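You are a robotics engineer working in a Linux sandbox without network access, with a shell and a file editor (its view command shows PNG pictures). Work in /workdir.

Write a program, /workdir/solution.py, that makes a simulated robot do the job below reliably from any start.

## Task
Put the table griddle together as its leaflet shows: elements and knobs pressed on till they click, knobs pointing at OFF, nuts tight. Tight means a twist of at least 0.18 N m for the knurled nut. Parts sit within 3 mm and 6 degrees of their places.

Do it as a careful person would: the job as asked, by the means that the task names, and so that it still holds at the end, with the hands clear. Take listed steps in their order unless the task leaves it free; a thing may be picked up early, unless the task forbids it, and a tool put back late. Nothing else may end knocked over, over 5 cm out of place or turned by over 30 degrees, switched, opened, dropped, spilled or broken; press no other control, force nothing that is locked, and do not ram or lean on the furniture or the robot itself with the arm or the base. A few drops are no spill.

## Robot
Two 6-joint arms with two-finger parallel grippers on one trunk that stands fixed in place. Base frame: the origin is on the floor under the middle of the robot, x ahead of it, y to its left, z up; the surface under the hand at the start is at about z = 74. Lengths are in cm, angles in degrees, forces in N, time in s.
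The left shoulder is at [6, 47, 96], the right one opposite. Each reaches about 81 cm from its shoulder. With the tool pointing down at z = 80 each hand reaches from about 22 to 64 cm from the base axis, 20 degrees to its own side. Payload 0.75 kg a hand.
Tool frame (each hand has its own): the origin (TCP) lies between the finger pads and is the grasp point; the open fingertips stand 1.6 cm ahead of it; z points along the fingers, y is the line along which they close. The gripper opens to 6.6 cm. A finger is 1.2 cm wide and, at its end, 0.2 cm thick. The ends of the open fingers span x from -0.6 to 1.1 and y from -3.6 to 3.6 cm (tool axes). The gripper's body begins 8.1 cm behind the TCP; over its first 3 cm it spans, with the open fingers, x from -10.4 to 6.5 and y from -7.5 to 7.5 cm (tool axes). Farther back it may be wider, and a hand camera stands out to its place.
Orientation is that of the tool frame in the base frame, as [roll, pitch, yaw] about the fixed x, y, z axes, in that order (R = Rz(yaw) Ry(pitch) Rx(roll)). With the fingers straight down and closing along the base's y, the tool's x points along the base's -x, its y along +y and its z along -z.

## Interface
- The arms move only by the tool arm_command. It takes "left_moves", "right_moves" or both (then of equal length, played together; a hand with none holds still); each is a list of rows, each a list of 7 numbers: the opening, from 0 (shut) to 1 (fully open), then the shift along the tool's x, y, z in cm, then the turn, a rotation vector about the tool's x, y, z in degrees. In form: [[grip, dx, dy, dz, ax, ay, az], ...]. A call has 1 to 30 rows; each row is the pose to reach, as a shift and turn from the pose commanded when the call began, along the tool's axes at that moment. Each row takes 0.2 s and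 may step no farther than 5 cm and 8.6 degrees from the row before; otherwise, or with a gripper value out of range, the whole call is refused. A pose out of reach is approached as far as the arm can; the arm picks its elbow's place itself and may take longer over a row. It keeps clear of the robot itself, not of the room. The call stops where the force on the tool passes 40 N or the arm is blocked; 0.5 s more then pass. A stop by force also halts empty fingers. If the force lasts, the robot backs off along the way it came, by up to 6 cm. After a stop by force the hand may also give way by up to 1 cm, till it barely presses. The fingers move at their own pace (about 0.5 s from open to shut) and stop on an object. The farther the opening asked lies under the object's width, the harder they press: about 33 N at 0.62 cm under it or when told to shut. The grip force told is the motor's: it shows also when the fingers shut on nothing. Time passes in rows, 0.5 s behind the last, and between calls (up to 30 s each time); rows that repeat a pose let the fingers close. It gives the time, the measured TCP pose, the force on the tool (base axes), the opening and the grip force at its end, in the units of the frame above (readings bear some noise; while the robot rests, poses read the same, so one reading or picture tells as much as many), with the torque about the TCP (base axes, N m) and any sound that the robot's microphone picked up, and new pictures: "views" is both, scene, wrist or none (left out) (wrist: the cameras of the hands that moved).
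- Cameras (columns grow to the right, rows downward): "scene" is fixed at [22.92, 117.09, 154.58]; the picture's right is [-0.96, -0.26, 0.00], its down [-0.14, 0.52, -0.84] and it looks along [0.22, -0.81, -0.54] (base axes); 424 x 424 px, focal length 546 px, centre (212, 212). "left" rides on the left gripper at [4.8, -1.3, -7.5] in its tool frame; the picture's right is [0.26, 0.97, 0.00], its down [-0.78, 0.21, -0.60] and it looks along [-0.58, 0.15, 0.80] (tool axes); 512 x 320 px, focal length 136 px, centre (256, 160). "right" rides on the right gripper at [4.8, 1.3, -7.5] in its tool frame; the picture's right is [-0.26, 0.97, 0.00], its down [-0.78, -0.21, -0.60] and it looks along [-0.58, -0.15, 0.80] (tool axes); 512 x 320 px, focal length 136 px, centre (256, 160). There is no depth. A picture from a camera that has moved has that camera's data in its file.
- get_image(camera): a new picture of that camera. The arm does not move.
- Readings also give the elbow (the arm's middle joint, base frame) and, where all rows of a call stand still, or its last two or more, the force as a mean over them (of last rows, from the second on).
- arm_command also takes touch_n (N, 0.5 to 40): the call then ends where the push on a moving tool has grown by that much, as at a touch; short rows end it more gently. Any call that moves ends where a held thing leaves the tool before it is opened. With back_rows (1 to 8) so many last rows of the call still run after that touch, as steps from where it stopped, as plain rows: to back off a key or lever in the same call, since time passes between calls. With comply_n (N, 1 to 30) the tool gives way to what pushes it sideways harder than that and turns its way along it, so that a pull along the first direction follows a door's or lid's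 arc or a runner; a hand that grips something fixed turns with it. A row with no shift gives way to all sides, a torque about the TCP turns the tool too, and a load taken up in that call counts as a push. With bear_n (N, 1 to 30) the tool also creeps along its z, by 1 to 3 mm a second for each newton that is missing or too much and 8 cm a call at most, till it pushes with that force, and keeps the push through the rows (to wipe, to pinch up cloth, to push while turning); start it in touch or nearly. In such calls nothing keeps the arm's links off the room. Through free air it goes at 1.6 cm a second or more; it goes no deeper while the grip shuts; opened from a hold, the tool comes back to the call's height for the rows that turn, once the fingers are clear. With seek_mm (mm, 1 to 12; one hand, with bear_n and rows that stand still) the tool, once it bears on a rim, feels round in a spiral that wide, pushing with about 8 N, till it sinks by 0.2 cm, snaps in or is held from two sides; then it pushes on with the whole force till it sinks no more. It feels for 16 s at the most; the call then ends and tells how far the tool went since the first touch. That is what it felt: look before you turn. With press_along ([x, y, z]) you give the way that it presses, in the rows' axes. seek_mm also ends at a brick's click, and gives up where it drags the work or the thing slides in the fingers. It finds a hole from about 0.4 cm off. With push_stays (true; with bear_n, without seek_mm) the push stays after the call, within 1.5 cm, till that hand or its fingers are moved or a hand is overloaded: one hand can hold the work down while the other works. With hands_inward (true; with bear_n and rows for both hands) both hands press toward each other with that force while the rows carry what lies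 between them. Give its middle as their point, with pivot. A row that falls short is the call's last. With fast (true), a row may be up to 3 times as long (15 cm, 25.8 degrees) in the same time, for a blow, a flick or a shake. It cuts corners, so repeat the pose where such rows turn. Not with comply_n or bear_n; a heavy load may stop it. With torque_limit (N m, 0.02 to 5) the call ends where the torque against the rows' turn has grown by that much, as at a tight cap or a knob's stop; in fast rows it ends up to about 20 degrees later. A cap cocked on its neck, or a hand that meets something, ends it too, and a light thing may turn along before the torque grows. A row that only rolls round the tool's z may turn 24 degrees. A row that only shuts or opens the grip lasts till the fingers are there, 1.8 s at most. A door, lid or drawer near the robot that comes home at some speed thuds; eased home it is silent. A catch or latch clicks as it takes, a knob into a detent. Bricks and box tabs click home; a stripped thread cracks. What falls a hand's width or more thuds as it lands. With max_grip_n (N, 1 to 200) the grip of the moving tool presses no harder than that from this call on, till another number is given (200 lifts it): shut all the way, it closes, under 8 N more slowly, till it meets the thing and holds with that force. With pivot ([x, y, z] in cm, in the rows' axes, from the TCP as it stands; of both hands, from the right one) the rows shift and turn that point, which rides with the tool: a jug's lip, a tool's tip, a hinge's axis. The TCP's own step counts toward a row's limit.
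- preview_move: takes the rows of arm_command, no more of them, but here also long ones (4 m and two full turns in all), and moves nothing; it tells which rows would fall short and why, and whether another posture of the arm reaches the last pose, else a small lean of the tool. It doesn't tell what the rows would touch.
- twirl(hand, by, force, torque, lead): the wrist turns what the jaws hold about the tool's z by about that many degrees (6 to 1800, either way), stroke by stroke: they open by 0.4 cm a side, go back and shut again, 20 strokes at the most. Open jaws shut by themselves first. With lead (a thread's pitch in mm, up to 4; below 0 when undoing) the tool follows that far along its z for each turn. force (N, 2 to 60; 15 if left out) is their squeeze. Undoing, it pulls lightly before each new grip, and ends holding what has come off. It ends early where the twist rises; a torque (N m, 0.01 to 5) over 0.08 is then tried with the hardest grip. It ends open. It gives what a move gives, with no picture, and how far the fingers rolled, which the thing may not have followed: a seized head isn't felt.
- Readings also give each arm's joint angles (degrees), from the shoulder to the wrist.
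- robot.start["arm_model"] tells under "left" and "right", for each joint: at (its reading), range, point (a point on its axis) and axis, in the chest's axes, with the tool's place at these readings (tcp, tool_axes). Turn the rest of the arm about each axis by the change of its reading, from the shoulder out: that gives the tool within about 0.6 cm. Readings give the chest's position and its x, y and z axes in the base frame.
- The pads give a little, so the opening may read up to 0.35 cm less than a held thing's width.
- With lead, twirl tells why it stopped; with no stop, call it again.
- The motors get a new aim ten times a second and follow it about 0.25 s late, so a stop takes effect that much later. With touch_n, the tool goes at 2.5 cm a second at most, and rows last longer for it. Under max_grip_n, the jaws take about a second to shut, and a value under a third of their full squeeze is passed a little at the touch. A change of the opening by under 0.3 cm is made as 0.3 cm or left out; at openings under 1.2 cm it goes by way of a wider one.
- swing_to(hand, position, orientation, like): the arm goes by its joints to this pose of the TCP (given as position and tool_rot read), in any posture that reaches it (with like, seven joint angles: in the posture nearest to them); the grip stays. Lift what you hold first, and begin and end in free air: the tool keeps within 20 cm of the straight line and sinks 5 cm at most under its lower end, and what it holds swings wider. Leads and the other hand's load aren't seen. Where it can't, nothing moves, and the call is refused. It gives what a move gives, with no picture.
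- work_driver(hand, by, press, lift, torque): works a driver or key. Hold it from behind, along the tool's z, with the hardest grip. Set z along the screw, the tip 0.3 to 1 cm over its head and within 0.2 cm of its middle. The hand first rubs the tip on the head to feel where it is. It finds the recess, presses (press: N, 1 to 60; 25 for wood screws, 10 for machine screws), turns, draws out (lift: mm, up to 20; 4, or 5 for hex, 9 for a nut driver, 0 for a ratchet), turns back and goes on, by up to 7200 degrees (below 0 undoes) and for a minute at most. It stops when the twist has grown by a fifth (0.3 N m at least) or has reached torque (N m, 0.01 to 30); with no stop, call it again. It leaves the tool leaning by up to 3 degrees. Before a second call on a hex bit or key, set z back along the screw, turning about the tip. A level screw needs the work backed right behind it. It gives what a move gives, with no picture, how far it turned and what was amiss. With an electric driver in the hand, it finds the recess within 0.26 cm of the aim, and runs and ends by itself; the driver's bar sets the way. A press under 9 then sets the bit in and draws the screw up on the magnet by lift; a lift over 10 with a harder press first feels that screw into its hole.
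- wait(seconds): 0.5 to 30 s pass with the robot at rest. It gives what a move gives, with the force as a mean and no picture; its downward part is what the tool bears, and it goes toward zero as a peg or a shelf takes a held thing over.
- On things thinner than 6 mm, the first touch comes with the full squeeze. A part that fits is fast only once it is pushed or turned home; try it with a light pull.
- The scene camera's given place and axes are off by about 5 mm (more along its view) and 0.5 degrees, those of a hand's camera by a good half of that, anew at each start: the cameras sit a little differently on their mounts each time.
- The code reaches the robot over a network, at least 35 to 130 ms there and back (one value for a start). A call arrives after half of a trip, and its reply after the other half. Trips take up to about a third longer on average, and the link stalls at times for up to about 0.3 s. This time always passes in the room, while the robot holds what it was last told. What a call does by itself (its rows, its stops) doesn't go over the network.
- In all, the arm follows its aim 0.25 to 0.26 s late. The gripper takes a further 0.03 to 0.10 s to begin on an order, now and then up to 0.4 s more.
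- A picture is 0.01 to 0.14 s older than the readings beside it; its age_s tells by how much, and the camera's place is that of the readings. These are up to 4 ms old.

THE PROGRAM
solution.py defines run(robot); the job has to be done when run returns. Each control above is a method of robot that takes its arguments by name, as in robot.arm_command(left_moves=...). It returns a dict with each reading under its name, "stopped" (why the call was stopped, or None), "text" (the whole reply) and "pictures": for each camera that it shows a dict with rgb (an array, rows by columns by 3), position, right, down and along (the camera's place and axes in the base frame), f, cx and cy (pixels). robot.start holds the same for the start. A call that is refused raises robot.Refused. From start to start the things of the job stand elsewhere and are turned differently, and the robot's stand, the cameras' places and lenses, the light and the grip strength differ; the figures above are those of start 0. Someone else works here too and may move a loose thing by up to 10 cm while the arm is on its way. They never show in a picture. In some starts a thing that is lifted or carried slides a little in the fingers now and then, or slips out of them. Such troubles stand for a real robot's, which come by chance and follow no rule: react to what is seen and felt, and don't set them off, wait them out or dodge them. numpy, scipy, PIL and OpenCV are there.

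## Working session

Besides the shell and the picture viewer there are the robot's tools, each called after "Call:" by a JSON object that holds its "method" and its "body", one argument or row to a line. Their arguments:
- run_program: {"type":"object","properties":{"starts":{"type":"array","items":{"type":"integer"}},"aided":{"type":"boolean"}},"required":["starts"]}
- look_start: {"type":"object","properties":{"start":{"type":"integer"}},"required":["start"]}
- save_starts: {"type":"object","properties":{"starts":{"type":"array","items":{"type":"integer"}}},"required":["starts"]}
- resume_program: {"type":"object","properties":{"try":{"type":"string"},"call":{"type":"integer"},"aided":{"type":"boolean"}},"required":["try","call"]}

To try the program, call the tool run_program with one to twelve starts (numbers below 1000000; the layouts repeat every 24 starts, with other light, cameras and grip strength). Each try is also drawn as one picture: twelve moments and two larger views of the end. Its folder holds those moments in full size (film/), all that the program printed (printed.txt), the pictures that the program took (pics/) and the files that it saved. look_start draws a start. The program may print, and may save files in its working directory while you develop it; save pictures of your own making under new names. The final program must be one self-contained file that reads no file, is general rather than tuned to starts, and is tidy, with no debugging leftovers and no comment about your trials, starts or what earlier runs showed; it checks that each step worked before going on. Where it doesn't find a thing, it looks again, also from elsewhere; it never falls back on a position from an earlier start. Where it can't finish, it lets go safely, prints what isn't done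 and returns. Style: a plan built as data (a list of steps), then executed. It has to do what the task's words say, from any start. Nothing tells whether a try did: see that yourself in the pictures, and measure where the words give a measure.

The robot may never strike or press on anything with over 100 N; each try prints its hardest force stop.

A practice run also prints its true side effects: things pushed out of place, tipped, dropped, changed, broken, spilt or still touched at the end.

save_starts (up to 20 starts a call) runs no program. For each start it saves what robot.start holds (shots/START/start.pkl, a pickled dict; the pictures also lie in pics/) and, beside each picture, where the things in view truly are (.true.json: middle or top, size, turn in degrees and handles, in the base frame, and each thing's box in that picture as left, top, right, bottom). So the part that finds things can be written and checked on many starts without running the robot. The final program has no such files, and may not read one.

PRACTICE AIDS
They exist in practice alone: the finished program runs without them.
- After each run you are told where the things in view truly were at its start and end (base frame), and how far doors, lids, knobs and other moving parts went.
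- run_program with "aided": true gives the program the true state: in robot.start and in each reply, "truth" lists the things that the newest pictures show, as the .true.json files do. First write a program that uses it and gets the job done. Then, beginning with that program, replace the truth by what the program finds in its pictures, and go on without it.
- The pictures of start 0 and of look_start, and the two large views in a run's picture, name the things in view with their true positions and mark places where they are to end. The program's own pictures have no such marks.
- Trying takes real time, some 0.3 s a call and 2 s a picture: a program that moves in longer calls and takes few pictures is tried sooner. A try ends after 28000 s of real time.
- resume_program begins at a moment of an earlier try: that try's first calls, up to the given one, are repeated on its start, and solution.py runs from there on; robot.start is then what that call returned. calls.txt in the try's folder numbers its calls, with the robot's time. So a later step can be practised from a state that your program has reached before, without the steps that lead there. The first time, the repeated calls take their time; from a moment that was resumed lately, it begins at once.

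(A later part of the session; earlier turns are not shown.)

```bash
cd /workdir/dev; cat src/d_vision.py src/h_world.py
```

```text
# --------------------------------------------------------------------------------------
# Vision: fitting shapes to the edges in a picture.
# --------------------------------------------------------------------------------------

DIRECTIONS = 16
EDGE_LEVEL = 4.0


def sample(image, pixels):
    """Bilinear samples at pixel positions of shape (rows, columns, 2)."""
    return cv2.remap(image, (pixels - 0.5).astype(np.float32), None, cv2.INTER_LINEAR,
                     borderMode=cv2.BORDER_REPLICATE)


def restored(rgb):
    """A picture brought to a standard brightness and, as far as it goes, sharpness."""
    grey = rgb.mean(axis=2)
    soft = cv2.GaussianBlur(grey, (0, 0), 1.5)
    slope, soft_slope = (np.hypot(*np.gradient(image)) + 1e-3 for image in (grey, soft))
    edges = cv2.Canny(soft.astype(np.uint8), 20, 40) > 0
    if edges.sum() < 100:
        return rgb
    edges &= soft_slope >= np.percentile(soft_slope[edges], 75)
    variance = 1.5 ** 2 / max(np.median(slope[edges] / soft_slope[edges]) ** 2 - 1, 1.0)
    passed = np.exp(-2 * np.pi ** 2 * max(variance - 0.5, 0) * np.fft.fftfreq(15) ** 2)
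    passed = np.outer(passed, passed)
    kernel = np.fft.fftshift(np.fft.ifft2(passed / (passed ** 2 + 0.03)).real)
    gain = np.clip(150 / np.percentile(grey, 75), 0.9, 1.8)
    return np.maximum(cv2.filter2D(rgb, -1, gain * kernel / kernel.sum()), 0)


def edge_features(pixels, normals):
    """Coordinates in which edges are close if they are at the same place and parallel."""
    x, y = normals.T
    return np.c_[pixels, 4 * (x * x - y * y), 8 * x * y]


class Picture:
    """A camera picture, with its camera's pose as read and maps of its edges."""

    def __init__(self, data):
        self.rgb = restored(np.asarray(data["rgb"], np.float32))
        self.focal, self.centre = float(data["f"]), np.array([data["cx"], data["cy"]], float)
        self.size = np.array(self.rgb.shape[1::-1])
        self.pose = shift(*data["position"])
        axes = np.array([data["right"], data["down"], data["along"]]).T
        self.pose[:3, :3] = Rotation.from_matrix(axes).as_matrix()
        self.covered = np.zeros(self.rgb.shape[:2], bool)
        self.maps, self.backdrop = {}, None

    def project(self, points):
        """Pixel positions of points in the camera's frame."""
        return points[..., :2] / np.maximum(points[..., 2:], 0.1) * self.focal + self.centre

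    def rays(self, pixels):
        plane = (np.asarray(pixels, float) - self.centre) / self.focal
        return np.concatenate([plane, np.ones_like(plane[..., :1])], axis=-1)

    def shows(self, pixels, border=3):
        inside = ((pixels > border) & (pixels < self.size - border)).all(axis=-1)
        index = np.clip(pixels, 0, self.size - 1).astype(int)
        return inside & ~self.covered[index[..., 1], index[..., 0]]

    def hues(self, points):
        """How much more red than blue it is at those of some points that it shows from nearby."""
        ahead = carry(inverse(self.pose), points)
        pixels = self.project(ahead)
        red, _, blue = np.log(sample(self.rgb, pixels[None])[0].clip(0) + 8).T
        return (red - blue)[self.shows(pixels) & (np.linalg.norm(ahead, axis=1) < 45)]

    def thin_edges(self):
        """Rows, columns, strengths (0 to 1) and gradient directions of the edge pixels."""
        if "thin" not in self.maps:
            smooth = cv2.GaussianBlur(self.rgb, (0, 0), 0.6)
            dx, dy = (cv2.Sobel(smooth, cv2.CV_32F, *order).astype(np.int16)
                      for order in ((1, 0), (0, 1)))
            rows, cols = np.nonzero((cv2.Canny(dx, dy, 14, 20, L2gradient=True) > 0)
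                                    & ~self.covered)
            dx, dy = dx[rows, cols] / 8, dy[rows, cols] / 8
            pick = np.arange(len(rows)), np.argmax(dx * dx + dy * dy, axis=1)
            size = np.hypot(dx[pick], dy[pick]) - 1.2
            self.maps["thin"] = rows, cols, size / (size + EDGE_LEVEL), np.arctan2(dy, dx)[pick]
        return self.maps["thin"]

    def set_backdrop(self, outlines):
        """From now on, edges that run along these outlines of known things hardly count."""
        self.backdrop = cKDTree(np.vstack([edge_features(outline.pixels, outline.normals) for outline in outlines]))
        rows, cols, strength, angle = self.thin_edges()
        known = self.accounts_for(np.c_[cols, rows] + 0.5, np.c_[np.cos(angle), np.sin(angle)])
        self.maps = {"thin": (rows, cols, strength * (1 - 0.7 * known), angle)}

    def accounts_for(self, pixels, normals):
        if self.backdrop is None:
            return np.zeros(len(pixels), bool)
        return np.isfinite(self.backdrop.query(edge_features(pixels, normals), distance_upper_bound=2.7)[0])

    def forget(self):
        """Frees the memory that the edge maps take."""
        self.maps = {key: value for key, value in self.maps.items() if key == "thin"}

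    def edge_map(self, cell):
        """Edge strength by direction, first signed and then unsigned, in square cells."""
        if cell not in self.maps:
            rows, cols, strength, angle = self.thin_edges()
            width, height = -(-self.size // cell)
            nearest = np.round(angle / (2 * np.pi) * DIRECTIONS).astype(int)
            stack = np.zeros((DIRECTIONS * 3 // 2, height, width), np.float32)
            for way in (nearest - 1, nearest, nearest + 1):
                match = np.cos(angle - way * 2 * np.pi / DIRECTIONS) ** 8
                np.add.at(stack, (way % DIRECTIONS, rows // cell, cols // cell),
                          strength * match * 2.5 / cell)
            for way in range(DIRECTIONS):
                stack[way] = np.minimum(cv2.GaussianBlur(stack[way], (5, 5), 1.0), 0.9)
            half = DIRECTIONS // 2
            stack[DIRECTIONS:] = np.maximum(stack[:half], stack[half:DIRECTIONS])
            stack = (stack * 255).astype(np.uint8)
            unknown = self.covered[::cell, ::cell].copy()
            unknown[[0, -1]] = unknown[:, [0, -1]] = True
            stack[:, unknown] = 50
            self.maps[cell] = stack
        return self.maps[cell]


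class Outline:
    """The edges of a shape as a picture should show them, at a pose in the camera's frame."""

    def __init__(self, picture, shape, pose, others=(), shaded=False):
        self.picture = picture
        seen = shape.seen_from(inverse(pose)[:3, 3], shaded)
        ahead = carry(pose, seen[0])
        keep = (ahead[:, 2] > 1.5) & picture.shows(picture.project(ahead))
        for other, other_pose in others:
            back = inverse(other_pose)
            keep[keep] = ~other.hides(back[:3, 3], carry(back, ahead[keep]), 0.12)
        self.share = seen[3][keep].sum() / max(seen[3].sum(), 1e-9)
        self.points, self.tangents, self.tones, self.weights = (a[keep] for a in seen)
        self.place(pose)

    def place(self, pose):
        """Sets pixels, their normals and how they move with a twist in the shape's frame."""
        rot, ahead = pose[:3, :3], carry(pose, self.points)
        depth = np.maximum(ahead[:, 2], 0.5)[:, None, None]
        slope = (rot[:2] - ahead[:, :2, None] / depth * rot[2]) * self.picture.focal / depth
        along = unit(np.einsum("nij,nj->ni", slope, self.tangents))
        self.pixels = self.picture.project(ahead)
        self.normals = np.c_[along[:, 1], -along[:, 0]]
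        self.motion = np.concatenate([slope, np.cross(self.points[:, None], slope) * RAD], axis=2)

    def channels(self):
        angle = np.arctan2(self.normals[:, 1], self.normals[:, 0]) + np.pi * (self.tones < 0)
        way = np.round(angle / (2 * np.pi) * DIRECTIONS).astype(np.int32) % DIRECTIONS
        return np.where(self.tones == EITHER, DIRECTIONS + way % (DIRECTIONS // 2), way)

    def scores(self, twists, cell, most=220):
        """How well the outline lies on edges after each of many small twists."""
        pick = np.linspace(0, len(self.points) - 1, min(most, len(self.points))).astype(int)
        stack = self.picture.edge_map(cell)
        index = self.channels()[pick]
        for axis in (1, 0):
            length = stack.shape[2 - axis]
            place = twists.astype(np.float32) @ (self.motion[pick, axis].T / cell).astype(np.float32)
            place += (self.pixels[pick, axis] / cell).astype(np.float32)
            index = index * length + np.clip(place, 0, length - 1).astype(np.int32)
        weights = self.weights[pick] / self.weights[pick].sum() / 255
        return np.einsum("ij,j->i", stack.ravel().take(index), weights.astype(np.float32))

    def nearest_edges(self, width):
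        """For each sample, the offset in pixels to the best edge near it, and its strength."""
        steps = np.arange(-np.ceil(2 * width) - 1.5, np.ceil(2 * width) + 1.6, 0.5)
        line = self.pixels[:, None] + steps[:, None] * self.normals[:, None]
        aside = (self.normals[:, ::-1] * (0.9, -0.9))[:, None]
        profile = sum(sample(self.picture.rgb, line + k * aside) for k in (-1, 0, 1)) / 3
        slope = profile[:, 2:] - profile[:, :-2]
        tones = self.tones[:, None, None].astype(np.float32)
        slope = np.where(tones == EITHER, slope, np.maximum(slope * tones, 0))
        size = np.sqrt(np.einsum("ijk,ijk->ij", slope, slope) / 3)
        before, peak, after = size[:, :-2], size[:, 1:-1], size[:, 2:]
        real = (peak >= before) & (peak > after) & (peak > 0.3 * size.max(axis=1)[:, None])
        offsets = steps[2:-2] + 0.25 * (before - after) / np.minimum(before + after - 2 * peak, -1e-6)
        strength = np.maximum(peak - 1.2, 0) * real
        strength = strength / (strength + EDGE_LEVEL) * np.exp(-0.5 * (offsets / width) ** 2)
        pick = np.arange(len(size)), strength.argmax(axis=1)
        return np.where(strength[pick] > 0, offsets[pick], 0), strength[pick]


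@dataclass
class Fit:
    """A shape's pose in the camera's frame, and how well the picture bears it out."""
    pose: np.ndarray
    covariance: np.ndarray
    quality: float = 0.0
    share: float = 0.0
    count: int = 0
    surprise: float = 0.0
    information: np.ndarray = None

    @property
    def evidence(self):
        """The quality, discounted where little of the shape is in sight."""
        return self.quality * min(self.share / 0.35, 1)


def search(outlines, covariance, count=1500):
    """Twists within the covariance that lay a shape's outlines in some pictures on edges, the best first."""
    root, rng = np.linalg.cholesky(covariance + 1e-9 * np.eye(6)), np.random.default_rng(0)
    motion = np.concatenate([outline.motion for outline in outlines]).reshape(-1, 6) @ root
    gain, axes = np.linalg.eigh(motion.T @ motion / (len(motion) // 2))
    gain, root = np.sqrt(np.maximum(gain, 1e-6)), root @ axes
    cells = [cell for cell in (4, 4, 2, 2, 1) if cell == 1 or gain[-1] > 1.2 * cell] + [1]
    guesses = rng.normal(size=(2 * count, 6)) * np.clip(gain / cells[0], 0.4, 1.2)
    guesses[0] = 0
    for cell in cells:
        scores = np.mean([outline.scores(guesses @ root.T, cell) for outline in outlines], axis=0)
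        ranked = guesses[np.argsort(0.004 * (guesses ** 2).sum(axis=1) - scores)[:250]]
        _, first = np.unique(np.round(ranked * gain / (2.0 * cell)) @ 31.0 ** np.arange(6),
                             return_index=True)
        best = ranked[np.sort(first)[:30]]
        noise = rng.normal(size=(count, 6)) * np.minimum(0.5 * cell / gain, 0.6)
        guesses = np.vstack([best, best[(rng.random(count) ** 2 * len(best)).astype(int)] + noise])
    chosen = [best[0]]
    for guess in best[1:12]:
        if min(norm((guess - other) * gain) for other in chosen) > 2.0:
            chosen.append(guess)
    return np.array(chosen[:3]) @ root.T


def refine(outline, pose, expected, covariance, widths=(1.6, 1.2, 0.9, 0.7, 0.7)):
    """Least squares on the nearest edges, held to the expected pose by its covariance."""
    if len(outline.points) < 8:
        return Fit(expected, covariance)
    prior = np.linalg.inv(covariance + 1e-9 * np.eye(6))
    noise = 0.4 ** 2 * (1 + len(outline.points) / 60)
    for width in widths:
        outline.place(pose)
        offsets, strength = outline.nearest_edges(width)
        slope = np.einsum("ni,nij->nj", outline.normals, outline.motion)
        weighted = slope.T * (strength * outline.weights / noise)
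        information = weighted @ slope
        away = to_twist(inverse(expected) @ pose)
        step = np.linalg.solve(information + prior, weighted @ offsets - prior @ away)
        pose = pose @ from_twist(step)
    own = ~outline.picture.accounts_for(outline.pixels, outline.normals)
    quality = np.average(strength * own, weights=outline.weights * np.maximum(own, 0.08))
    return Fit(pose, np.linalg.inv(information + prior), float(quality), outline.share,
               len(offsets), float(np.sqrt(away @ prior @ away)), information)


def locate(picture, shape, expected, covariance, others=(), shaded=False):
    """Fits a shape near its expected pose. Others are (shape, pose) pairs that may hide it."""
    outline = Outline(picture, shape, expected, others, shaded)
    if len(outline.points) < 8:
        return Fit(expected, covariance)
    fits = []
    for twist in search([outline], covariance):
        pose = expected @ from_twist(twist)
        fits.append(refine(Outline(picture, shape, pose, others, shaded), pose, expected, covariance))
    return max(fits, key=lambda fit: fit.quality - 0.003 * fit.surprise ** 2)


def tint(picture, shape, pose):
    """How much brighter, redder and less blue a thing is than what lies around it."""
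    if shape.cylinders:
        x, y, radius, z0, z1 = shape.cylinders[0]
        low, high = np.array([x - radius, y - radius, z0]), np.array([x + radius, y + radius, z1])
    else:
        low, high = shape.boxes[0]
    parts = np.array(list(itertools.product((0.3, 0.43, 0.57, 0.7), (0.3, 0.5, 0.7), (0.9,))))
    inner = picture.project(carry(pose, low + parts * (high - low)))
    outer = cv2.convexHull(picture.project(carry(pose, shape.samples[:, :3])).astype(np.float32))[:, 0]
    outer = outer + 5 * unit(outer - inner.mean(axis=0))
    colours = [np.median(sample(picture.rgb, pixels[None, picture.shows(pixels)])[0], axis=0)
               if picture.shows(pixels).any() else np.zeros(3) for pixels in (inner, outer)]
    red, green, blue = np.log((colours[0] + 8) / (colours[1] + 8))
    return np.array([green, red - green, green - blue])


class TopView:
    """The edges in some pictures, laid onto level planes over the table, to search for things."""

    def __init__(self, pictures, cell=0.4, low=(14, -66), high=(100, 66)):
        self.pictures, self.cell, self.low = pictures, cell, np.array(low, float)
        axes = [np.arange(a, b, cell) for a, b in zip(low, high)]
        self.grid = np.stack(np.meshgrid(*axes, [TABLE], indexing="ij"), axis=-1)[:, :, 0]
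        self.layers = {}

    @staticmethod
    def sharpness(picture, points):
        """A weight that grows with the pixels that a level patch takes up."""
< truncated lines 289-306 >
...eight - picture.pose[2, 3]
                points, ends = picture.pose[:3, 3] + rays * drop / np.minimum(rays[..., 2:], -0.01)
                cells = np.round((points[:, :2] - self.low) / self.cell).astype(int)
                keep = ((cells >= 0) & (cells < size)).all(axis=1)
                along = (ends - points)[keep]
                amount = (strength[keep] * self.sharpness(picture, points[keep])
                          * np.linalg.norm(along, axis=1) * 2.5 / self.cell)
                angle = np.arctan2(along[:, 1], along[:, 0])
                nearest = np.round(angle / (2 * np.pi) * DIRECTIONS).astype(int)
                for way in (nearest - 1, nearest, nearest + 1):
                    match = np.cos(angle - way * 2 * np.pi / DIRECTIONS) ** 8
                    np.add.at(stack, (way % DIRECTIONS, *cells[keep].T), amount * match)
            for way in range(DIRECTIONS):
                stack[way] = np.minimum(cv2.GaussianBlur(stack[way], (5, 5), 1.0) / total, 0.9)
            half = DIRECTIONS // 2
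            stack[DIRECTIONS:] = np.maximum(stack[:half], stack[half:DIRECTIONS])
            for plane in stack:
                plane -= np.minimum(0.8 * cv2.blur(plane, (11, 11)), plane)
            self.layers[height] = (stack * 255).astype(np.uint8)
        return self.layers[height]

    def scores(self, shape, posture, most=70):
        """How well a shape, turned and raised by the posture, matches at each cell."""
        eye = carry(inverse(posture), 1e3 * UP)
        points, tangents, tones, weights = shape.seen_from(eye)
        points, tangents = carry(posture, points), tangents @ posture[:3, :3].T
        weights = np.cumsum(weights * (np.abs(tangents[:, 2]) < 0.5))
        size, total = self.grid.shape[:2], np.zeros(self.grid.shape[:2], np.uint16)
        for k in np.searchsorted(weights, (np.arange(most) + 0.5) / most * weights[-1]):
            angle = np.arctan2(tangents[k, 1], tangents[k, 0]) + np.pi * (tones[k] < 0)
            way = round(angle / (2 * np.pi) * DIRECTIONS) % DIRECTIONS
            way = DIRECTIONS + way % (DIRECTIONS // 2) if tones[k] == EITHER else way
            steps = np.round(points[k, :2] / self.cell).astype(int)
            source, target = (tuple(slice(max(s, 0), max(n + min(s, 0), 0))
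                                    for s, n in zip(sign * steps, size)) for sign in (1, -1))
            total[target] += self.layer(round(points[k, 2] / 0.65) * 0.65)[way][source]
        return total / (255 * most)

    def guesses(self, shape, span, posture=np.eye(4)):
        """Likely poses of a shape that is turned by half the span at most, the best first."""
        radius = np.linalg.norm(carry(posture, shape.samples[:, :3])[:, :2], axis=1).max()
        turns = int(span * RAD * radius / (1.8 * self.cell)) + 1
        yaws = (np.arange(turns) - turns // 2) * span / turns
        scores = np.array([self.scores(shape, turn(z=yaw) @ posture) for yaw in yaws], np.float32)
        best, choice = scores.max(axis=0), scores.argmax(axis=0)
        peaks = np.argwhere((best == cv2.dilate(best, np.ones((7, 7)))) & (best > 0.08))
        for cell in sorted(map(tuple, peaks), key=lambda cell: -best[cell]):
            yield flat_pose(*self.grid[cell], yaws[choice[cell]]) @ posture, best[cell]
# --------------------------------------------------------------------------------------
# What is known about the table and the things on it.
# --------------------------------------------------------------------------------------

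ROUGH = spread(0.6, 0.6, 0.2, 0.4, 0.4, 6)
EXACT = spread(0.07, 0.07, 0.05, 0.5, 0.5, 0.8)


@dataclass(eq=False)
class Thing:
    name: str
    pose: np.ndarray
    seat: np.ndarray = None     # its pose in the base's frame, once it is fitted
    home: np.ndarray = None     # where it stood before it was moved out of the way
    refits: int = 0             # how often it was seen off its seat
    # How it is raised and tilted from standing on the table; None while that is not known.
    posture: np.ndarray = field(default_factory=shift)

    @property
    def kind(self):
        return KINDS[self.name]

    @property
    def middle(self):
        return carry(self.pose, self.kind.shape.samples[:, :3].mean(axis=0))

    @property
    def lie(self):
        """Which of its kind's postures it is nearest to."""
        return int(np.argmax([posture[2, :3] @ self.pose[2, :3] for posture in self.kind.postures()]))

    @property
    def resting_pose(self):
        if self.posture is None:
            return self.pose
        level = self.pose @ inverse(self.posture)
        return flat_pose(*level[:2, 3], TABLE, yaw_of(level)) @ self.posture

    def covers(self, points, margin):
        """Whether points lie over the thing's outline, grown by a margin."""
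        outline = self.kind.shape.samples[:, :2]
        inside = carry(inverse(self.pose), points)[..., :2]
        return ((inside > outline.min(axis=0) - margin)
                & (inside < outline.max(axis=0) + margin)).all(axis=-1)


class Relief:
    """The height of everything on the table, shrunk or grown sideways by several margins."""
    CELL, LOW, SIZE = 0.25, np.array([0.0, -80.0]), (420, 640)

    def __init__(self, things):
        heights = np.full(self.SIZE, TABLE, np.float32)
        hulls = [carry(thing.pose, hull) for thing in things for hull in thing.kind.shape.hulls()]
        for hull in sorted(hulls, key=lambda hull: hull[:, 2].max()):
            cells = np.round((hull[:, :2] - self.LOW) / self.CELL)[:, ::-1].astype(np.int32)
            cv2.fillConvexPoly(heights, cv2.convexHull(cells), hull[:, 2].max())
        self.maps = {0: heights}

    def depth(self, poses, points, margin):
        """How far the lowest of some points, carried by each pose, lies under the relief."""
        if margin not in self.maps:
            size = 2 * round(abs(margin) / self.CELL) + 1
            disc = cv2.getStructuringElement(cv2.MORPH_ELLIPSE, (size, size))
            self.maps[margin] = (cv2.dilate if margin > 0 else cv2.erode)(self.maps[0], disc)
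        points = carry(poses, points)
        cells = np.round((points[..., :2] - self.LOW) / self.CELL).astype(int)
        cells = np.clip(cells, 0, np.array(self.SIZE) - 1)
        return (self.maps[margin][cells[..., 0], cells[..., 1]] - points[..., 2]).max(axis=-1)


class World:
    def __init__(self):
        self.things = []
        self.corner = None
        self.phantoms = []  # things that seemed to be there, until the fingers closed on nothing

    def named(self, name):
        return [thing for thing in self.things if thing.name == name]

    def loose(self, name):
        return [thing for thing in self.named(name) if thing.seat is None]

    @property
    def base(self):
        return self.things[0]

    @property
    def fitted(self):
        return [thing for thing in self.things if thing.seat is not None]

    @property
    def plates(self):
        return [thing for thing in self.things if "plate" in thing.name]

    def put(self, thing, pose):
        """Notes where a thing is. What is fitted to the base goes along with it."""
        thing.pose = pose
        for part in self.fitted if thing is self.base else ():
            part.pose = pose @ part.seat

    def settle(self):
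        """Levels the poses: a hand's camera sees heights and tilts as they suit that hand alone."""
        for thing in self.things:
            self.put(thing, thing.resting_pose)

    def relief(self, *without):
        return Relief([thing for thing in self.things if thing not in without])

    def in_work_area(self, points, margin):
        """Whether points are over the part of the table that belongs to this job."""
        x, y, _ = np.moveaxis(carry(inverse(self.corner), points), -1, 0)
        right = max([rack.pose[1, 3] - 6 for rack in self.named("rack")], default=-99)
        return (x > margin) & (x < 60) & (y < -margin) & (points[..., 1] > right + margin)

    def on_plate(self, thing):
        return any(plate is not thing and plate.covers(thing.middle, 0) for plate in self.plates)

    def fit(self, picture, thing, doubt, pose=None):
        """Fits a thing to a picture, near the given pose or where it was last seen."""
        back = inverse(picture.pose)
        others = [(other.kind.shape, back @ other.pose) for other in self.things
                  if other is not thing and other.name != "leaflet"]
        pose = thing.pose if pose is None else pose
        shaded = thing.posture is None or self.base.covers(pose[:3, 3], 2.0) or self.on_plate(thing)
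        if thing.posture is not None:
            doubt = moved_spread(inverse(thing.posture), doubt)
        return locate(picture, thing.kind.shape, back @ pose, doubt, others, shaded)

    def mark_backdrop(self, pictures, sought):
        """Notes the edges of the base and the plates in pictures, lest they be taken for a thing sought."""
        for picture in pictures:
            fits = [(thing, self.fit(picture, thing, ROUGH)) for thing in [self.base] + self.plates if thing is not sought]
            outlines = [Outline(picture, thing.kind.shape, fit.pose) for thing, fit in fits if fit.quality > 0.4]
            if outlines:
                picture.set_backdrop(outlines)
            picture.forget()
        return pictures

    def credit(self, pictures, thing):
        """How far to trust a guess: not at all if its colour is wrong, and less where the fingers found nothing."""
        backing = 2 * self.on_plate(thing) or self.base.covers(thing.middle, 0)
        low, high = np.array(thing.kind.tints).T + np.outer((-0.45, 0.45), (backing, 0, 0))
        tints = [tint(picture, thing.kind.shape, inverse(picture.pose) @ thing.pose) for picture in pictures]
        misses = sum(other.name == thing.name and other.covers(thing.middle, 0) for other in self.phantoms)
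        return any(((low < value) & (value < high)).all() for value in tints) * 0.88 ** misses

    def judge(self, pictures, thing):
        """Refines a guess in the two pictures that show it best; returns the mean quality."""
        kind = thing.kind
        points = carry(thing.pose, kind.shape.samples[::len(kind.shape.samples) // 30, :3])
        pictures = sorted(pictures, key=lambda p: -np.mean(TopView.sharpness(p, points) ** 0.25))[:2]
        large = thing.name in ("flat plate", "ribbed plate", "rack")
        turns = kind.period or tilt_of(thing.pose) > 45
        doubt = spread(0.35, 0.35, 0.1, 0.2, 0.2, 4 if large else 10 if turns else 0.1)
        step = 90 if "plate" in thing.name else 180 if thing.name in ("knob", "rack") else 360
        credit = self.credit(pictures, thing)
        if not credit:
            return 0.0
        options = [[self.fit(picture, thing, doubt, thing.pose @ turn(z=yaw)) for picture in pictures]
                   for yaw in range(0, 360, step)]
        fits = max(options, key=lambda fits: sum(fit.quality for fit in fits))
        best = np.argmax([fit.quality for fit in fits])
        thing.pose = pictures[best].pose @ fits[best].pose
        for picture in pictures:
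            picture.forget()
        return credit * np.mean([fit.evidence for fit in fits])

    def judge_slanted(self, pictures, thing):
        """Refines a guess for a thing that may lie at any slant, in all pictures at once."""
        shape, results = thing.kind.shape, [(0.0, thing.pose)]
        middle = shift(*shape.samples[:, :3].mean(axis=0))
        doubt = moved_spread(middle, spread(0.9, 0.9, 0.9, 12, 12, 12))
        for lean in itertools.product((0, -28, 28), repeat=2) if pictures else ():
            pose = results[0][1] @ middle @ turn(*lean) @ inverse(middle)
            for scale in (1, 0.4, 0.15):
                outlines = [Outline(picture, shape, inverse(picture.pose) @ pose, (), True) for picture in pictures]
                outlines = [outline for outline in outlines if outline.share > 0.2]
                pose = pose @ from_twist(search(outlines, doubt * scale ** 2)[0]) if outlines else pose
            results.append((np.mean([self.fit(picture, thing, EXACT, pose).evidence for picture in pictures]), pose))
        quality, thing.pose = max(results, key=lambda result: result[0])
        return quality * self.credit(pictures, thing)

    def candidates(self, view, name, count, posture, fallen=False):
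        """Things of a kind that a top view shows outside the known ones, with their quality."""
        kind, found = KINDS[name], []
        span = 90 if "plate" in name else 360 if tilt_of(posture) else kind.period
        on_table = posture[2, 3] < FLOOR
        known = self.things if on_table else self.named(name)
        if fallen and kind.bulk < 2:
            known = [other for other in known if other not in self.plates]
        for pose, _ in itertools.islice(view.guesses(kind.shape, span, posture), 300):
            sure = [thing for quality, thing in found if quality > kind.sure]
            if len(found) >= (count + 1 if len(sure) >= count else count + 6):
                break
            thing = Thing(name, pose, posture=posture)
            if on_table and self.on_plate(thing):
                thing = Thing(name, raised(pose, 0.65), posture=raised(posture, 0.65))
            if (self.in_work_area(carry(pose, kind.shape.samples[:, :3]), -2.4).all()
                    and (on_table or self.base.covers(thing.middle, 0))
                    and not any(other.covers(thing.middle, 0.5) for other in known + sure)):
                quality = self.judge(view.pictures, thing)
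                if quality:
                    found.append((quality, thing))
        note(2, "candidates", name, [(round(float(q), 2), *t.pose[:2, 3].round(1).tolist()) for q, t in found])  #D
        return found


def table_share(pictures, corner, base):
    """How much of the strip inside a corner's edges has the hue of the table around the base."""
    strip = carry(corner @ shift(2, -2), table_shape().samples[:, :3])
    around = carry(base.pose, [turn(z=angle)[:3, 0] * (23, 16, 0) for angle in range(0, 360, 5)])
    alike = []
    for hand in HANDS:
        inside, table = (np.concatenate([picture.hues(points) for picture in pictures if picture.hand == hand])
                         for points in (strip, around))
        alike += list(np.abs(inside - np.median(table)) < 0.15)
    return np.mean(alike)


def ribbing(pictures, plate):
    """How strongly a plate's face is striped at the pitch of the ribs."""
    x, y = np.meshgrid(np.arange(-48, 48) * 1.263 / 12, np.linspace(-3.5, 3.5, 12))
    points = carry(plate.pose, np.stack([x, y, np.full_like(x, 0.66)], axis=-1))
    strength = 0.0
    for picture in sorted(pictures, key=lambda p: -TopView.sharpness(p, points).min())[:3]:
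        face = sample(picture.rgb, picture.project(carry(inverse(picture.pose), points)))
        spectrum = np.abs(np.fft.rfft(np.gradient(np.log(face.mean(axis=(0, 2)) + 8))))
        strength += spectrum[8] + spectrum[16]
    return strength
```

```bash
cd /workdir/dev; cat src/g_kinds.py src/c_parts.py src/m_plan.py
```

```text
# --------------------------------------------------------------------------------------
# The kinds of things: how each is recognised, gripped and fitted.
# --------------------------------------------------------------------------------------

ANY = (-9, 9)
SLACK, TIGHT = 1.3, 0.6  # how much wider than a thing the fingers open: as a rule, and where room is short


@dataclass
class Grip:
    """The tool's pose in a thing's frame. A skewed grip turns the thing square as it closes."""
    pose: np.ndarray
    width: float
    cost: float = 0.0
    slack: float = SLACK
    unskewed: "Grip" = None

    def skewed(self, axis, angle, slack):
        """This grip, turned about an axis through its bite."""
        point = carry(self.pose, BITE)
        pose = shift(*point) @ turn(*angle * axis) @ shift(*-point) @ self.pose
        return Grip(pose, self.width, self.cost + abs(angle) / 6, self.slack + slack, self) if angle else self

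    def square(self):
        return self.unskewed or self

    @property
    def opening(self):
        return min(self.width + self.slack, OPEN)


@dataclass(eq=False)
class Kind:
    shape: Shape
    period: float = 360.0       # the turn after which it looks the same; 0 if it is round
    sure: float = 0.55          # a fit of this quality leaves no doubt
    tints: tuple = (ANY,) * 3   # the ranges of its tint
    bites: tuple = ()           # x, y, height of the fingertips, yaw, width, cost
    lean: float = 48.0          # how far the tool may lean in a grip
    entry: float = 0.0          # how far above its seat it first meets the base
    play: float = 0.08          # how far off it may be and still go in
    rim: float = 0.0            # how far above its seat the fingertips have to stay
    fixing: str = "lay"         # lay, slot, click or screw
    leeway: float = 0.33        # how far off its seat a picture may show it
    bulk: float = 1.0           # how hard it is to find a spot to set it down
    snug: tuple = ()            # a force that squares it against a wall of its seat
    rub: tuple = ()             # a force that slides it along its seat, in case one end lies on the rim
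    pats: tuple = ()            # like the bites, for pressing it home with the fingertips
    toppled: tuple = ()         # the postures in which it may lie after a fall, with their bites, if any

    @property
    def bed(self):
        """How far it has to sink at its seat's mouth to show that it is going in."""
        return 0.33 if self.fixing == "screw" else min(0.7 * self.entry, 0.62)

    def yaws(self):
        return np.arange(0, 360, self.period or 20)

    def drop(self, grip_pose):
        """How far above its seat the fingers have to let go of it."""
        return max(self.rim - carry(grip_pose, TIPS)[:, 2].min(), 0)

    def postures(self):
        return [np.eye(4)] + [posture for posture, _ in self.toppled]

    def grips(self, skews=(0,), posture=0):
        """The grips for one of its postures."""
        grips, is_round, lying = [], not self.period and not posture, self.postures()[posture]
        bite = BITE * (0.2 if self.fixing == "screw" else 1, 1, 1)
        for (x, y, height, yaw, width, cost), side, lean in itertools.product(
                self.toppled[posture - 1][1] if posture else self.bites, self.yaws() if is_round else (0, 180),
                np.arange(-self.lean, self.lean + 1, 6)):
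            pose = flat_pose(x, y, 0, yaw + side) @ turn(y=lean) @ DOWN @ shift(*-bite)
            pose = inverse(lying) @ raised(pose, height - carry(pose, TIPS)[:, 2].min())
            grip = Grip(pose, width, cost + (lean / 24) ** 2)
            grips += [grip.skewed(lying[2, :3], skew, width / np.cos(skew * RAD) - width + 2.2 * abs(np.tan(skew * RAD)))
                      for skew in ((0,) if is_round else skews)]
        return grips


def on_side(middle, height, yaw=0):
    """The posture of a thing that lies with its top toward x. Middle is how far up it the origin is put."""
    return shift(-middle, 0, height / 2) @ turn(y=90) @ turn(z=yaw)


def rest_shape():
    shape = slab_shape(3.5, 0.7, 1.17, step=0.2)
    shape.samples[shape.samples[:, 2] > 1.16, 7] = LIT
    return shape


def plate_kind(ribbed):
    return Kind(plate_shape(ribbed), 360, 0.58, ((-9, -0.1), ANY, ANY),
                [(0, -5.69, 0.95, 0, 0.6, 0)], 42, DECK - LEDGE, bulk=6, snug=(0, -6, 0))


def guard_kind(half):
    return Kind(guard_shape(half), 180, 0.5, lean=36, entry=DECK - GROOVE, fixing="slot", leeway=1.2, bulk=20,
                bites=[(x, 0, 4.6, 0, 0.27, abs(x) / 4) for x in (0, -3, 3)])


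KINDS = {
    "base": Kind(base_shape()),
    "leaflet": Kind(leaflet_shape(), bulk=20),
    "rack": Kind(rack_shape(), 360, 0.47, bulk=20),
    "flat plate": plate_kind(False),
    "ribbed plate": plate_kind(True),
    "heating element": Kind(element_shape(), 360, 0.62, ((-9, 0), ANY, ANY),
                            [(0, 0.1, 0.45, 90, 3.6, 0)], 42, 0.65, 0.06, fixing="click", bulk=6,
                            pats=[(0, 0, 1.47, yaw, 0, 0) for yaw in (0, 45, 90, 135)]),
    "side handle": Kind(slab_shape(1.7, 4.8, 1.4, DARK, (-3.2, 0, 3.2)), 180, 0.56,
                        ((-9, -0.2), (0.12, 9), ANY),
                        [(0, y, 0.75, 90, 3.4, abs(y)) for y in (0, -2.5, 2.5)], 48, 2.5, 0.06, 1.45,
                        pats=[(0, 0, 1.4, 0, 4.0, 0), (0, 0, 1.4, 90, 2.0, 3)], toppled=[(on_side(0.7, 3.4), [])]),
    "grease cup": Kind(cup_shape(), 180, 0.56, ((-9, -0.2), ANY, ANY),
                       [(0, 0, 1.75, 0, 3.4, 0.7), (0, 0, 1.75, 90, 5.2, 0)], 42, DECK - WELL,
                       toppled=[(on_side(1.4, 3.4, 90), [(0.9, 0, 1.2, 0, 5.2, 0)]),
                                (on_side(1.4, 5.2), [(0.9, 0, 2.1, 0, 3.4, 0)])]),
    "pin block": Kind(slab_shape(1.38, 3.2, 2.1, EITHER, (-2, 2), DARK), 180, 0.6,
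                      ((-0.4, 0.5), (0.1, 9), (0.15, 9)),
                      [(0, y, 0.9, 90, 2.76, abs(y) / 2) for y in (0, -1.5, 1.5)],
                      toppled=[(on_side(1.05, 2.76), [])]),
    "ceramic rest": Kind(rest_shape(), 180, 0.6, ((0.12, 9), (-0.12, 0.12), (-0.15, 0.15)),
                         [(x, 0, 0.65, 0, 1.4, abs(x) / 2) for x in (0, -2, 2)], 48, 0.6, 0.12, 0.62,
                         leeway=0.28, bulk=1.5, rub=(5, 0, 0), toppled=[(on_side(0.585, 1.4, 90), [])]),
    "knob": Kind(knob_shape(), 360, 0.53, ((-9, -0.3), ANY, ANY),
                 [(0, 0, 1.2, 90, 0.9, 0), (0, 0, 1.2, 0, 3.13, 0.7)], 42, 0.9, 0.06, fixing="click",
                 pats=[(0, 0, 2.35, 90, 0, 0)]),
    "lock pin": Kind(pin_shape(), 0, 0.57, (ANY, ANY, (0.2, 9)),
                     [(0, 0, 2.05, 0, 1.56, 0)], 48, 1.7, rim=1.75,
                     toppled=[(on_side(2.6, 1.56), [(0, 0, 0.2, 0, 1.56, 0)]), (shift(z=3.15) @ DOWN, [])]),
    "knurled nut": Kind(nut_shape(), 0, 0.52, (ANY, (-0.2, 0.2), (-0.25, 0.25)),
                        [(0, 0, 0.35, 0, 2.54, 0)], 48, 1.1, 0.06, fixing="screw",
                        toppled=[(on_side(0.65, 2.5), [(0.35, 0, 0.45, 0, 2.54, 0)])]),
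    "short guard": guard_kind(6.0),
    "long guard": guard_kind(12.5),
}

# What the table holds besides the base and the guards in their rack; one plate is ribbed.
INVENTORY = {"rack": 1, "flat plate": 2, "heating element": 2, "side handle": 2, "grease cup": 1,
             "pin block": 1, "ceramic rest": 2, "knob": 3, "lock pin": 2, "knurled nut": 2}
# --------------------------------------------------------------------------------------
# The griddle's parts. Each has its origin under its middle; the base's y runs to its rear.
# --------------------------------------------------------------------------------------

TABLE = 74.0
DECK, LEDGE, WELL, BRACKET, GROOVE, SOCKET, FLOOR = 5.8, 5.2, 4.4, 4.4, 4.4, 3.4, 2.25
BAY, MIDDLE, STUD = 6.305, 2.05, 16.0
SPINDLES = ((2.1, -7.55), (-3.7, -7.55), (-9.5, -7.55))


def base_shape():
    shape = Shape(step=0.3)
    shape.rect(-14.1, 14.1, -9.85, 9.85, DECK)
    shape.rect(-14.1, 14.1, -9.85, 9.85, 1.6, BRIGHT)
    shape.rect(-12.6, 12.6, -4.255, 8.35, DECK)
    shape.rect(-12.6, 12.6, -3.65, 6.745, FLOOR, weight=0.5)
    shape.rect(-12.58, 12.58, 8.93, 9.28, DECK, DARK)
    shape.rect(7.31, 12.67, -8.845, -5.245, DECK)
    shape.rect(7.31, 12.67, -8.845, -5.245, WELL, weight=0.5)
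    for solid in ((-14.1, 14.1, -9.85, 9.85, 1.6, FLOOR), (-14.1, 14.1, -9.85, -4.255, 1.6, WELL),
                  (-14.1, 7.31, -9.85, -4.255, 1.6, DECK), (6, 14.1, -9.85, -8.845, 1.6, DECK),
                  (6, 14.1, -5.245, -4.255, 1.6, DECK), (12.67, 14.1, -9.85, -4.255, 1.6, DECK),
                  (-14.1, 14.1, 8.35, 9.85, 1.6, DECK), (-14.1, 14.1, 6.745, 9.85, 1.6, LEDGE),
                  (-14.1, 14.1, -4.8, -3.65, 1.6, LEDGE), (-0.107, 0.107, -4.255, 8.35, 1.6, 5.74)):
        shape.solid(*solid)
    for y in (-3.65, 6.745):
        shape.line((-12.6, y, LEDGE), (12.6, y, LEDGE))
    for side in (-1, 1):
        bay = side * BAY
        shape.solid(side * 12.6, side * 14.1, -5.0, 9.85, 1.6, DECK)
        shape.line((side * 0.107, -4.255, 5.74), (side * 0.107, 8.35, 5.74))
        shape.rect(*sorted((side * 13.17, side * 13.54)), -4.02, 8.12, DECK, DARK)
        shape.rect(bay - 3.65, bay + 3.65, -2.5, -0.68, 2.8, weight=0.3)
        shape.rect(bay - 3.83, bay + 3.83, -2.69, -0.49, 2.8, weight=0.3)
        shape.box(bay - 1.88, bay + 1.88, 4.06, 6.23, FLOOR, SOCKET)
        shape.rect(bay - 0.35, bay + 0.35, 7.2, 7.9, LEDGE, DARK, 2)
        for end in (-1, 1):
            shape.cylinder(bay + end * 0.9, 5.155, 0.23, SOCKET, 4.05, DARK, 0.6, 1)
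            shape.cylinder(side * STUD, MIDDLE + end * 3.2, 0.29, BRACKET, 5.1, weight=0.5)
        shape.cylinder(side * STUD, MIDDLE, 0.3, BRACKET, 6.9, weight=0.5)
        shape.solid(side * 14.1, side * 17.55, -2.7, 6.8, 4.1, BRACKET)
        shape.line((side * 17.55, -2.7, BRACKET), (side * 17.55, 6.8, BRACKET))
        for y in (-2.7, 6.8):
            shape.line((side * 14.1, y, BRACKET), (side * 17.55, y, BRACKET))
    for x, y in SPINDLES:
        shape.ring(x, y, 5.9, 0.915, DARK, 2)
        shape.rect(x - 0.13, x + 0.13, -5.7, -5.2, DECK, DARK)
        shape.cylinder(x, y, 0.3, DECK, 6.78, weight=0.5)
    return shape


def slab_shape(x, y, height, tone=EITHER, holes=(), hole_tone=EITHER, step=0.25):
    shape = Shape(tone, step)
    shape.box(-x, x, -y, y, 0, height, foot=1 if tone else 0.5)
    for hole in holes:
        shape.ring(0, hole, height, 0.345, hole_tone, 1.5)
    return shape


def plate_shape(ribbed):
    shape = slab_shape(6.145, 6.225, 0.58, DARK, (5.52,), step=0.3)
    shape.box(-1.68, 1.68, -5.98, -5.4, 0.58, 2.6)
    for x in np.arange(-4, 5) * 1.263 if ribbed else ():
        shape.tube((x, -4.2, 0.66), (x, 4.2, 0.66), 0.08, weight=0.1)
    return shape


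def element_shape():
    """The origin is under the middle of the plug."""
    shape = slab_shape(1.8, 0.98, 1.47, DARK, step=0.3)
    corners = np.array([(1.305, -0.98), (1.305, -2.016), (4.016, -2.016), (4.016, -8.043),
                        (1.406, -8.043), (1.406, -3.824), (0, -3.824)])
    path = [corners[0]]
    for a, b, c, radius in zip(corners, corners[1:], corners[2:], (0.54,) + 4 * (0.854,)):
        path += [b + radius * (unit(a - b) * (1 - np.sin(angle)) + unit(c - b) * (1 - np.cos(angle)))
                 for angle in np.linspace(0, np.pi / 2, 4)]
    for side in (-1, 1):
        shape.ring(side * 0.9, 0, 1.47, 0.274)
        for a, b in zip(path, path[1:] + [corners[-1]]):
            shape.tube((side * a[0], a[1], 0.317), (side * b[0], b[1], 0.317), 0.3, DARK, 0.6)
        for a, b in zip(corners, corners[1:]):
            grow = 0.2 - 0.6 * np.abs(unit(b - a))
            low, high = np.minimum(a, b) - grow, np.maximum(a, b) + grow
            shape.solid(side * low[0], side * high[0], low[1], high[1], 0.12, 0.52)
    return shape


def pin_shape():
    shape = Shape(step=0.15)
    shape.cylinder(0, 0, 0.78, 1.72, 3.15, foot=1, chamfer=0.12)
    shape.cylinder(0, 0, 0.27, 0.2, 1.72, weight=0.4)
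    return shape


def nut_shape():
    shape = Shape(step=0.2)
    shape.cylinder(0, 0, 1.25, 0, 1.3)
    shape.ring(0, 0, 1.3, 0.304, DARK, 2)
    return shape


def guard_shape(half):
    shape = Shape(step=0.3)
    shape.solid(-half, half, -0.13, 0.13, 0, 6.2)
    for side in (-1, 1):
        ends = np.array([(side * (half - 0.8), side * 0.135, 6.2),
                         (side * (0.8 - half), side * 0.135, 6.2)])
        shape.line(*ends, BRIGHT)
        shape.line(*(ends * (1, 1, 0)))
        for x in (-half, half):
            shape.line((x, side * 0.135, 0.3), (x, side * 0.135, 5.4))
    return shape


def cup_shape():
    shape = slab_shape(2.6, 1.7, 2.8, DARK, step=0.2)
    shape.rect(-2.34, 2.34, -1.44, 1.44, 2.8)
    return shape


def knob_shape():
    """The pointer lies along y."""
    shape = Shape(DARK, 0.2)
    shape.cylinder(0, 0, 1.7, 0, 0.9, foot=1)
    shape.box(-0.45, 0.45, -1.565, 1.565, 0.9, 2.33)
    shape.rect(-0.157, 0.157, 0.27, 1.47, 2.4, BRIGHT, 2)
    return shape


RACK_FLOOR = 0.6
RACK_SLOTS = (("long guard", 0.0, 1.6), ("short guard", -7.7, -1.6), ("short guard", 7.7, -1.6))


def rack_shape():
    """The wooden rack, with the top edges of the guards that stand in it."""
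    shape = slab_shape(14.33, 2.98, 2.03, step=0.4)
    for name, x, y in RACK_SLOTS:
        half = 11.7 if name == "long guard" else 5.2
        shape.tube((x - half, y, 6.75), (x + half, y, 6.75), 0.14, BRIGHT, 0.5)
    return shape


def leaflet_shape():
    """The stand that holds the leaflet; it leans back along x."""
    shape = Shape(step=1.0)
    corners = [(0, -21, 0), (15, -21, 26), (15, 21, 26), (0, 21, 0)]
    for k in range(4):
        shape.line(corners[k - 1], corners[k])
    for x in range(15):
        shape.solid(x + 0.1, 16, -20.9, 20.9, 0, (x + 1) * 26 / 15)
    return shape


def table_shape():
    """The table's front edge and left end, from the corner where they meet."""
    shape = Shape(step=1.0)
    shape.line((0, 0, 0), (0, -80, 0))
    shape.line((50, 0, 0), (0, 0, 0))
    return shape
# --------------------------------------------------------------------------------------
# The plan: the leaflet's steps in their order, each part with its seat in the base's frame.
# --------------------------------------------------------------------------------------


def make_plan(base):
    """The steps of the job. Between its stages the base may be drawn to where room has come free."""
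    left, right = sides = np.sign(base.pose[1, 0]) * np.array([1, -1])
    stages = [
        [Seat("ceramic rest", shift(side * BAY, -1.59, FLOOR)) for side in sides]
        + [Seat("heating element", shift(right * BAY, 5.155, SOCKET))],
        [Seat("heating element", shift(left * BAY, 5.155, SOCKET))],
        [Seat("ribbed plate", shift(-6.33, MIDDLE, LEDGE)), Seat("flat plate", shift(6.33, MIDDLE, LEDGE))]
        + [Seat("lock pin", shift(side * 6.32, 7.56, 4.1)) for side in sides]
        + [Seat("side handle", shift(side * STUD, MIDDLE, BRACKET)) for side in sides]
        + [Seat("knurled nut", shift(side * STUD, MIDDLE, DECK)) for side in sides]
        + [Seat("short guard", flat_pose(side * 13.355, MIDDLE, GROOVE, 90)) for side in sides]
        + [Seat("long guard", shift(0, 9.105, GROOVE)), Seat("grease cup", shift(9.99, -7.045, WELL))]
        + [Seat("knob", shift(x, y, 5.95)) for x, y in SPINDLES]]
    plan = []
    for k, seats in enumerate(stages):
        plan.append(("draw the base within reach", Fitter.draw_base, (stages[k:],)))
        plan += [(f"fit a {seat.name}", Fitter.fit, (seat.name, seat.pose)) for seat in seats]
    return plan + [("push the base back", Fitter.return_base, ()),
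                   ("put the pin block back", Fitter.return_block, ())]


def run(robot):
    robot = Rec(robot)  #D
    if "RESUME" in globals(): Fitter.__init__ = Fitter.survey = lambda *a: None  #D
    fitter = Fitter(robot)
    plan = [("the whole job", None, ())]
    fitter, done = resume(robot, RESUME) if "RESUME" in globals() else (fitter, 1)  #D
    try:
        fitter.survey()
        plan = make_plan(fitter.world.base)
        del plan[:done - 1]  #D
        while plan:
            checkpoint(fitter, 25 - len(plan))  #D
            if 25 - len(plan) == globals().get("LAST"): return  #D
            _, action, arguments = plan[0]
            action = bench_step(action)  #D
            action(fitter, *arguments)
            plan.pop(0)
        note(0, "== all done, cpu", _time.process_time())  #D
    except (Trouble, robot.Refused) as trouble:
        print(f"Stopped, because {trouble}. Not done:", "; ".join(step[0] for step in plan))
        note(0, "STOPPED", trouble)  #D
        with suppress(Trouble, robot.Refused):
            fitter.empty_hands()
    for arm in fitter.arms:
        with suppress(Trouble, robot.Refused):
            if arm.load:
                fitter.let_go(arm)
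            fitter.park(arm)
```

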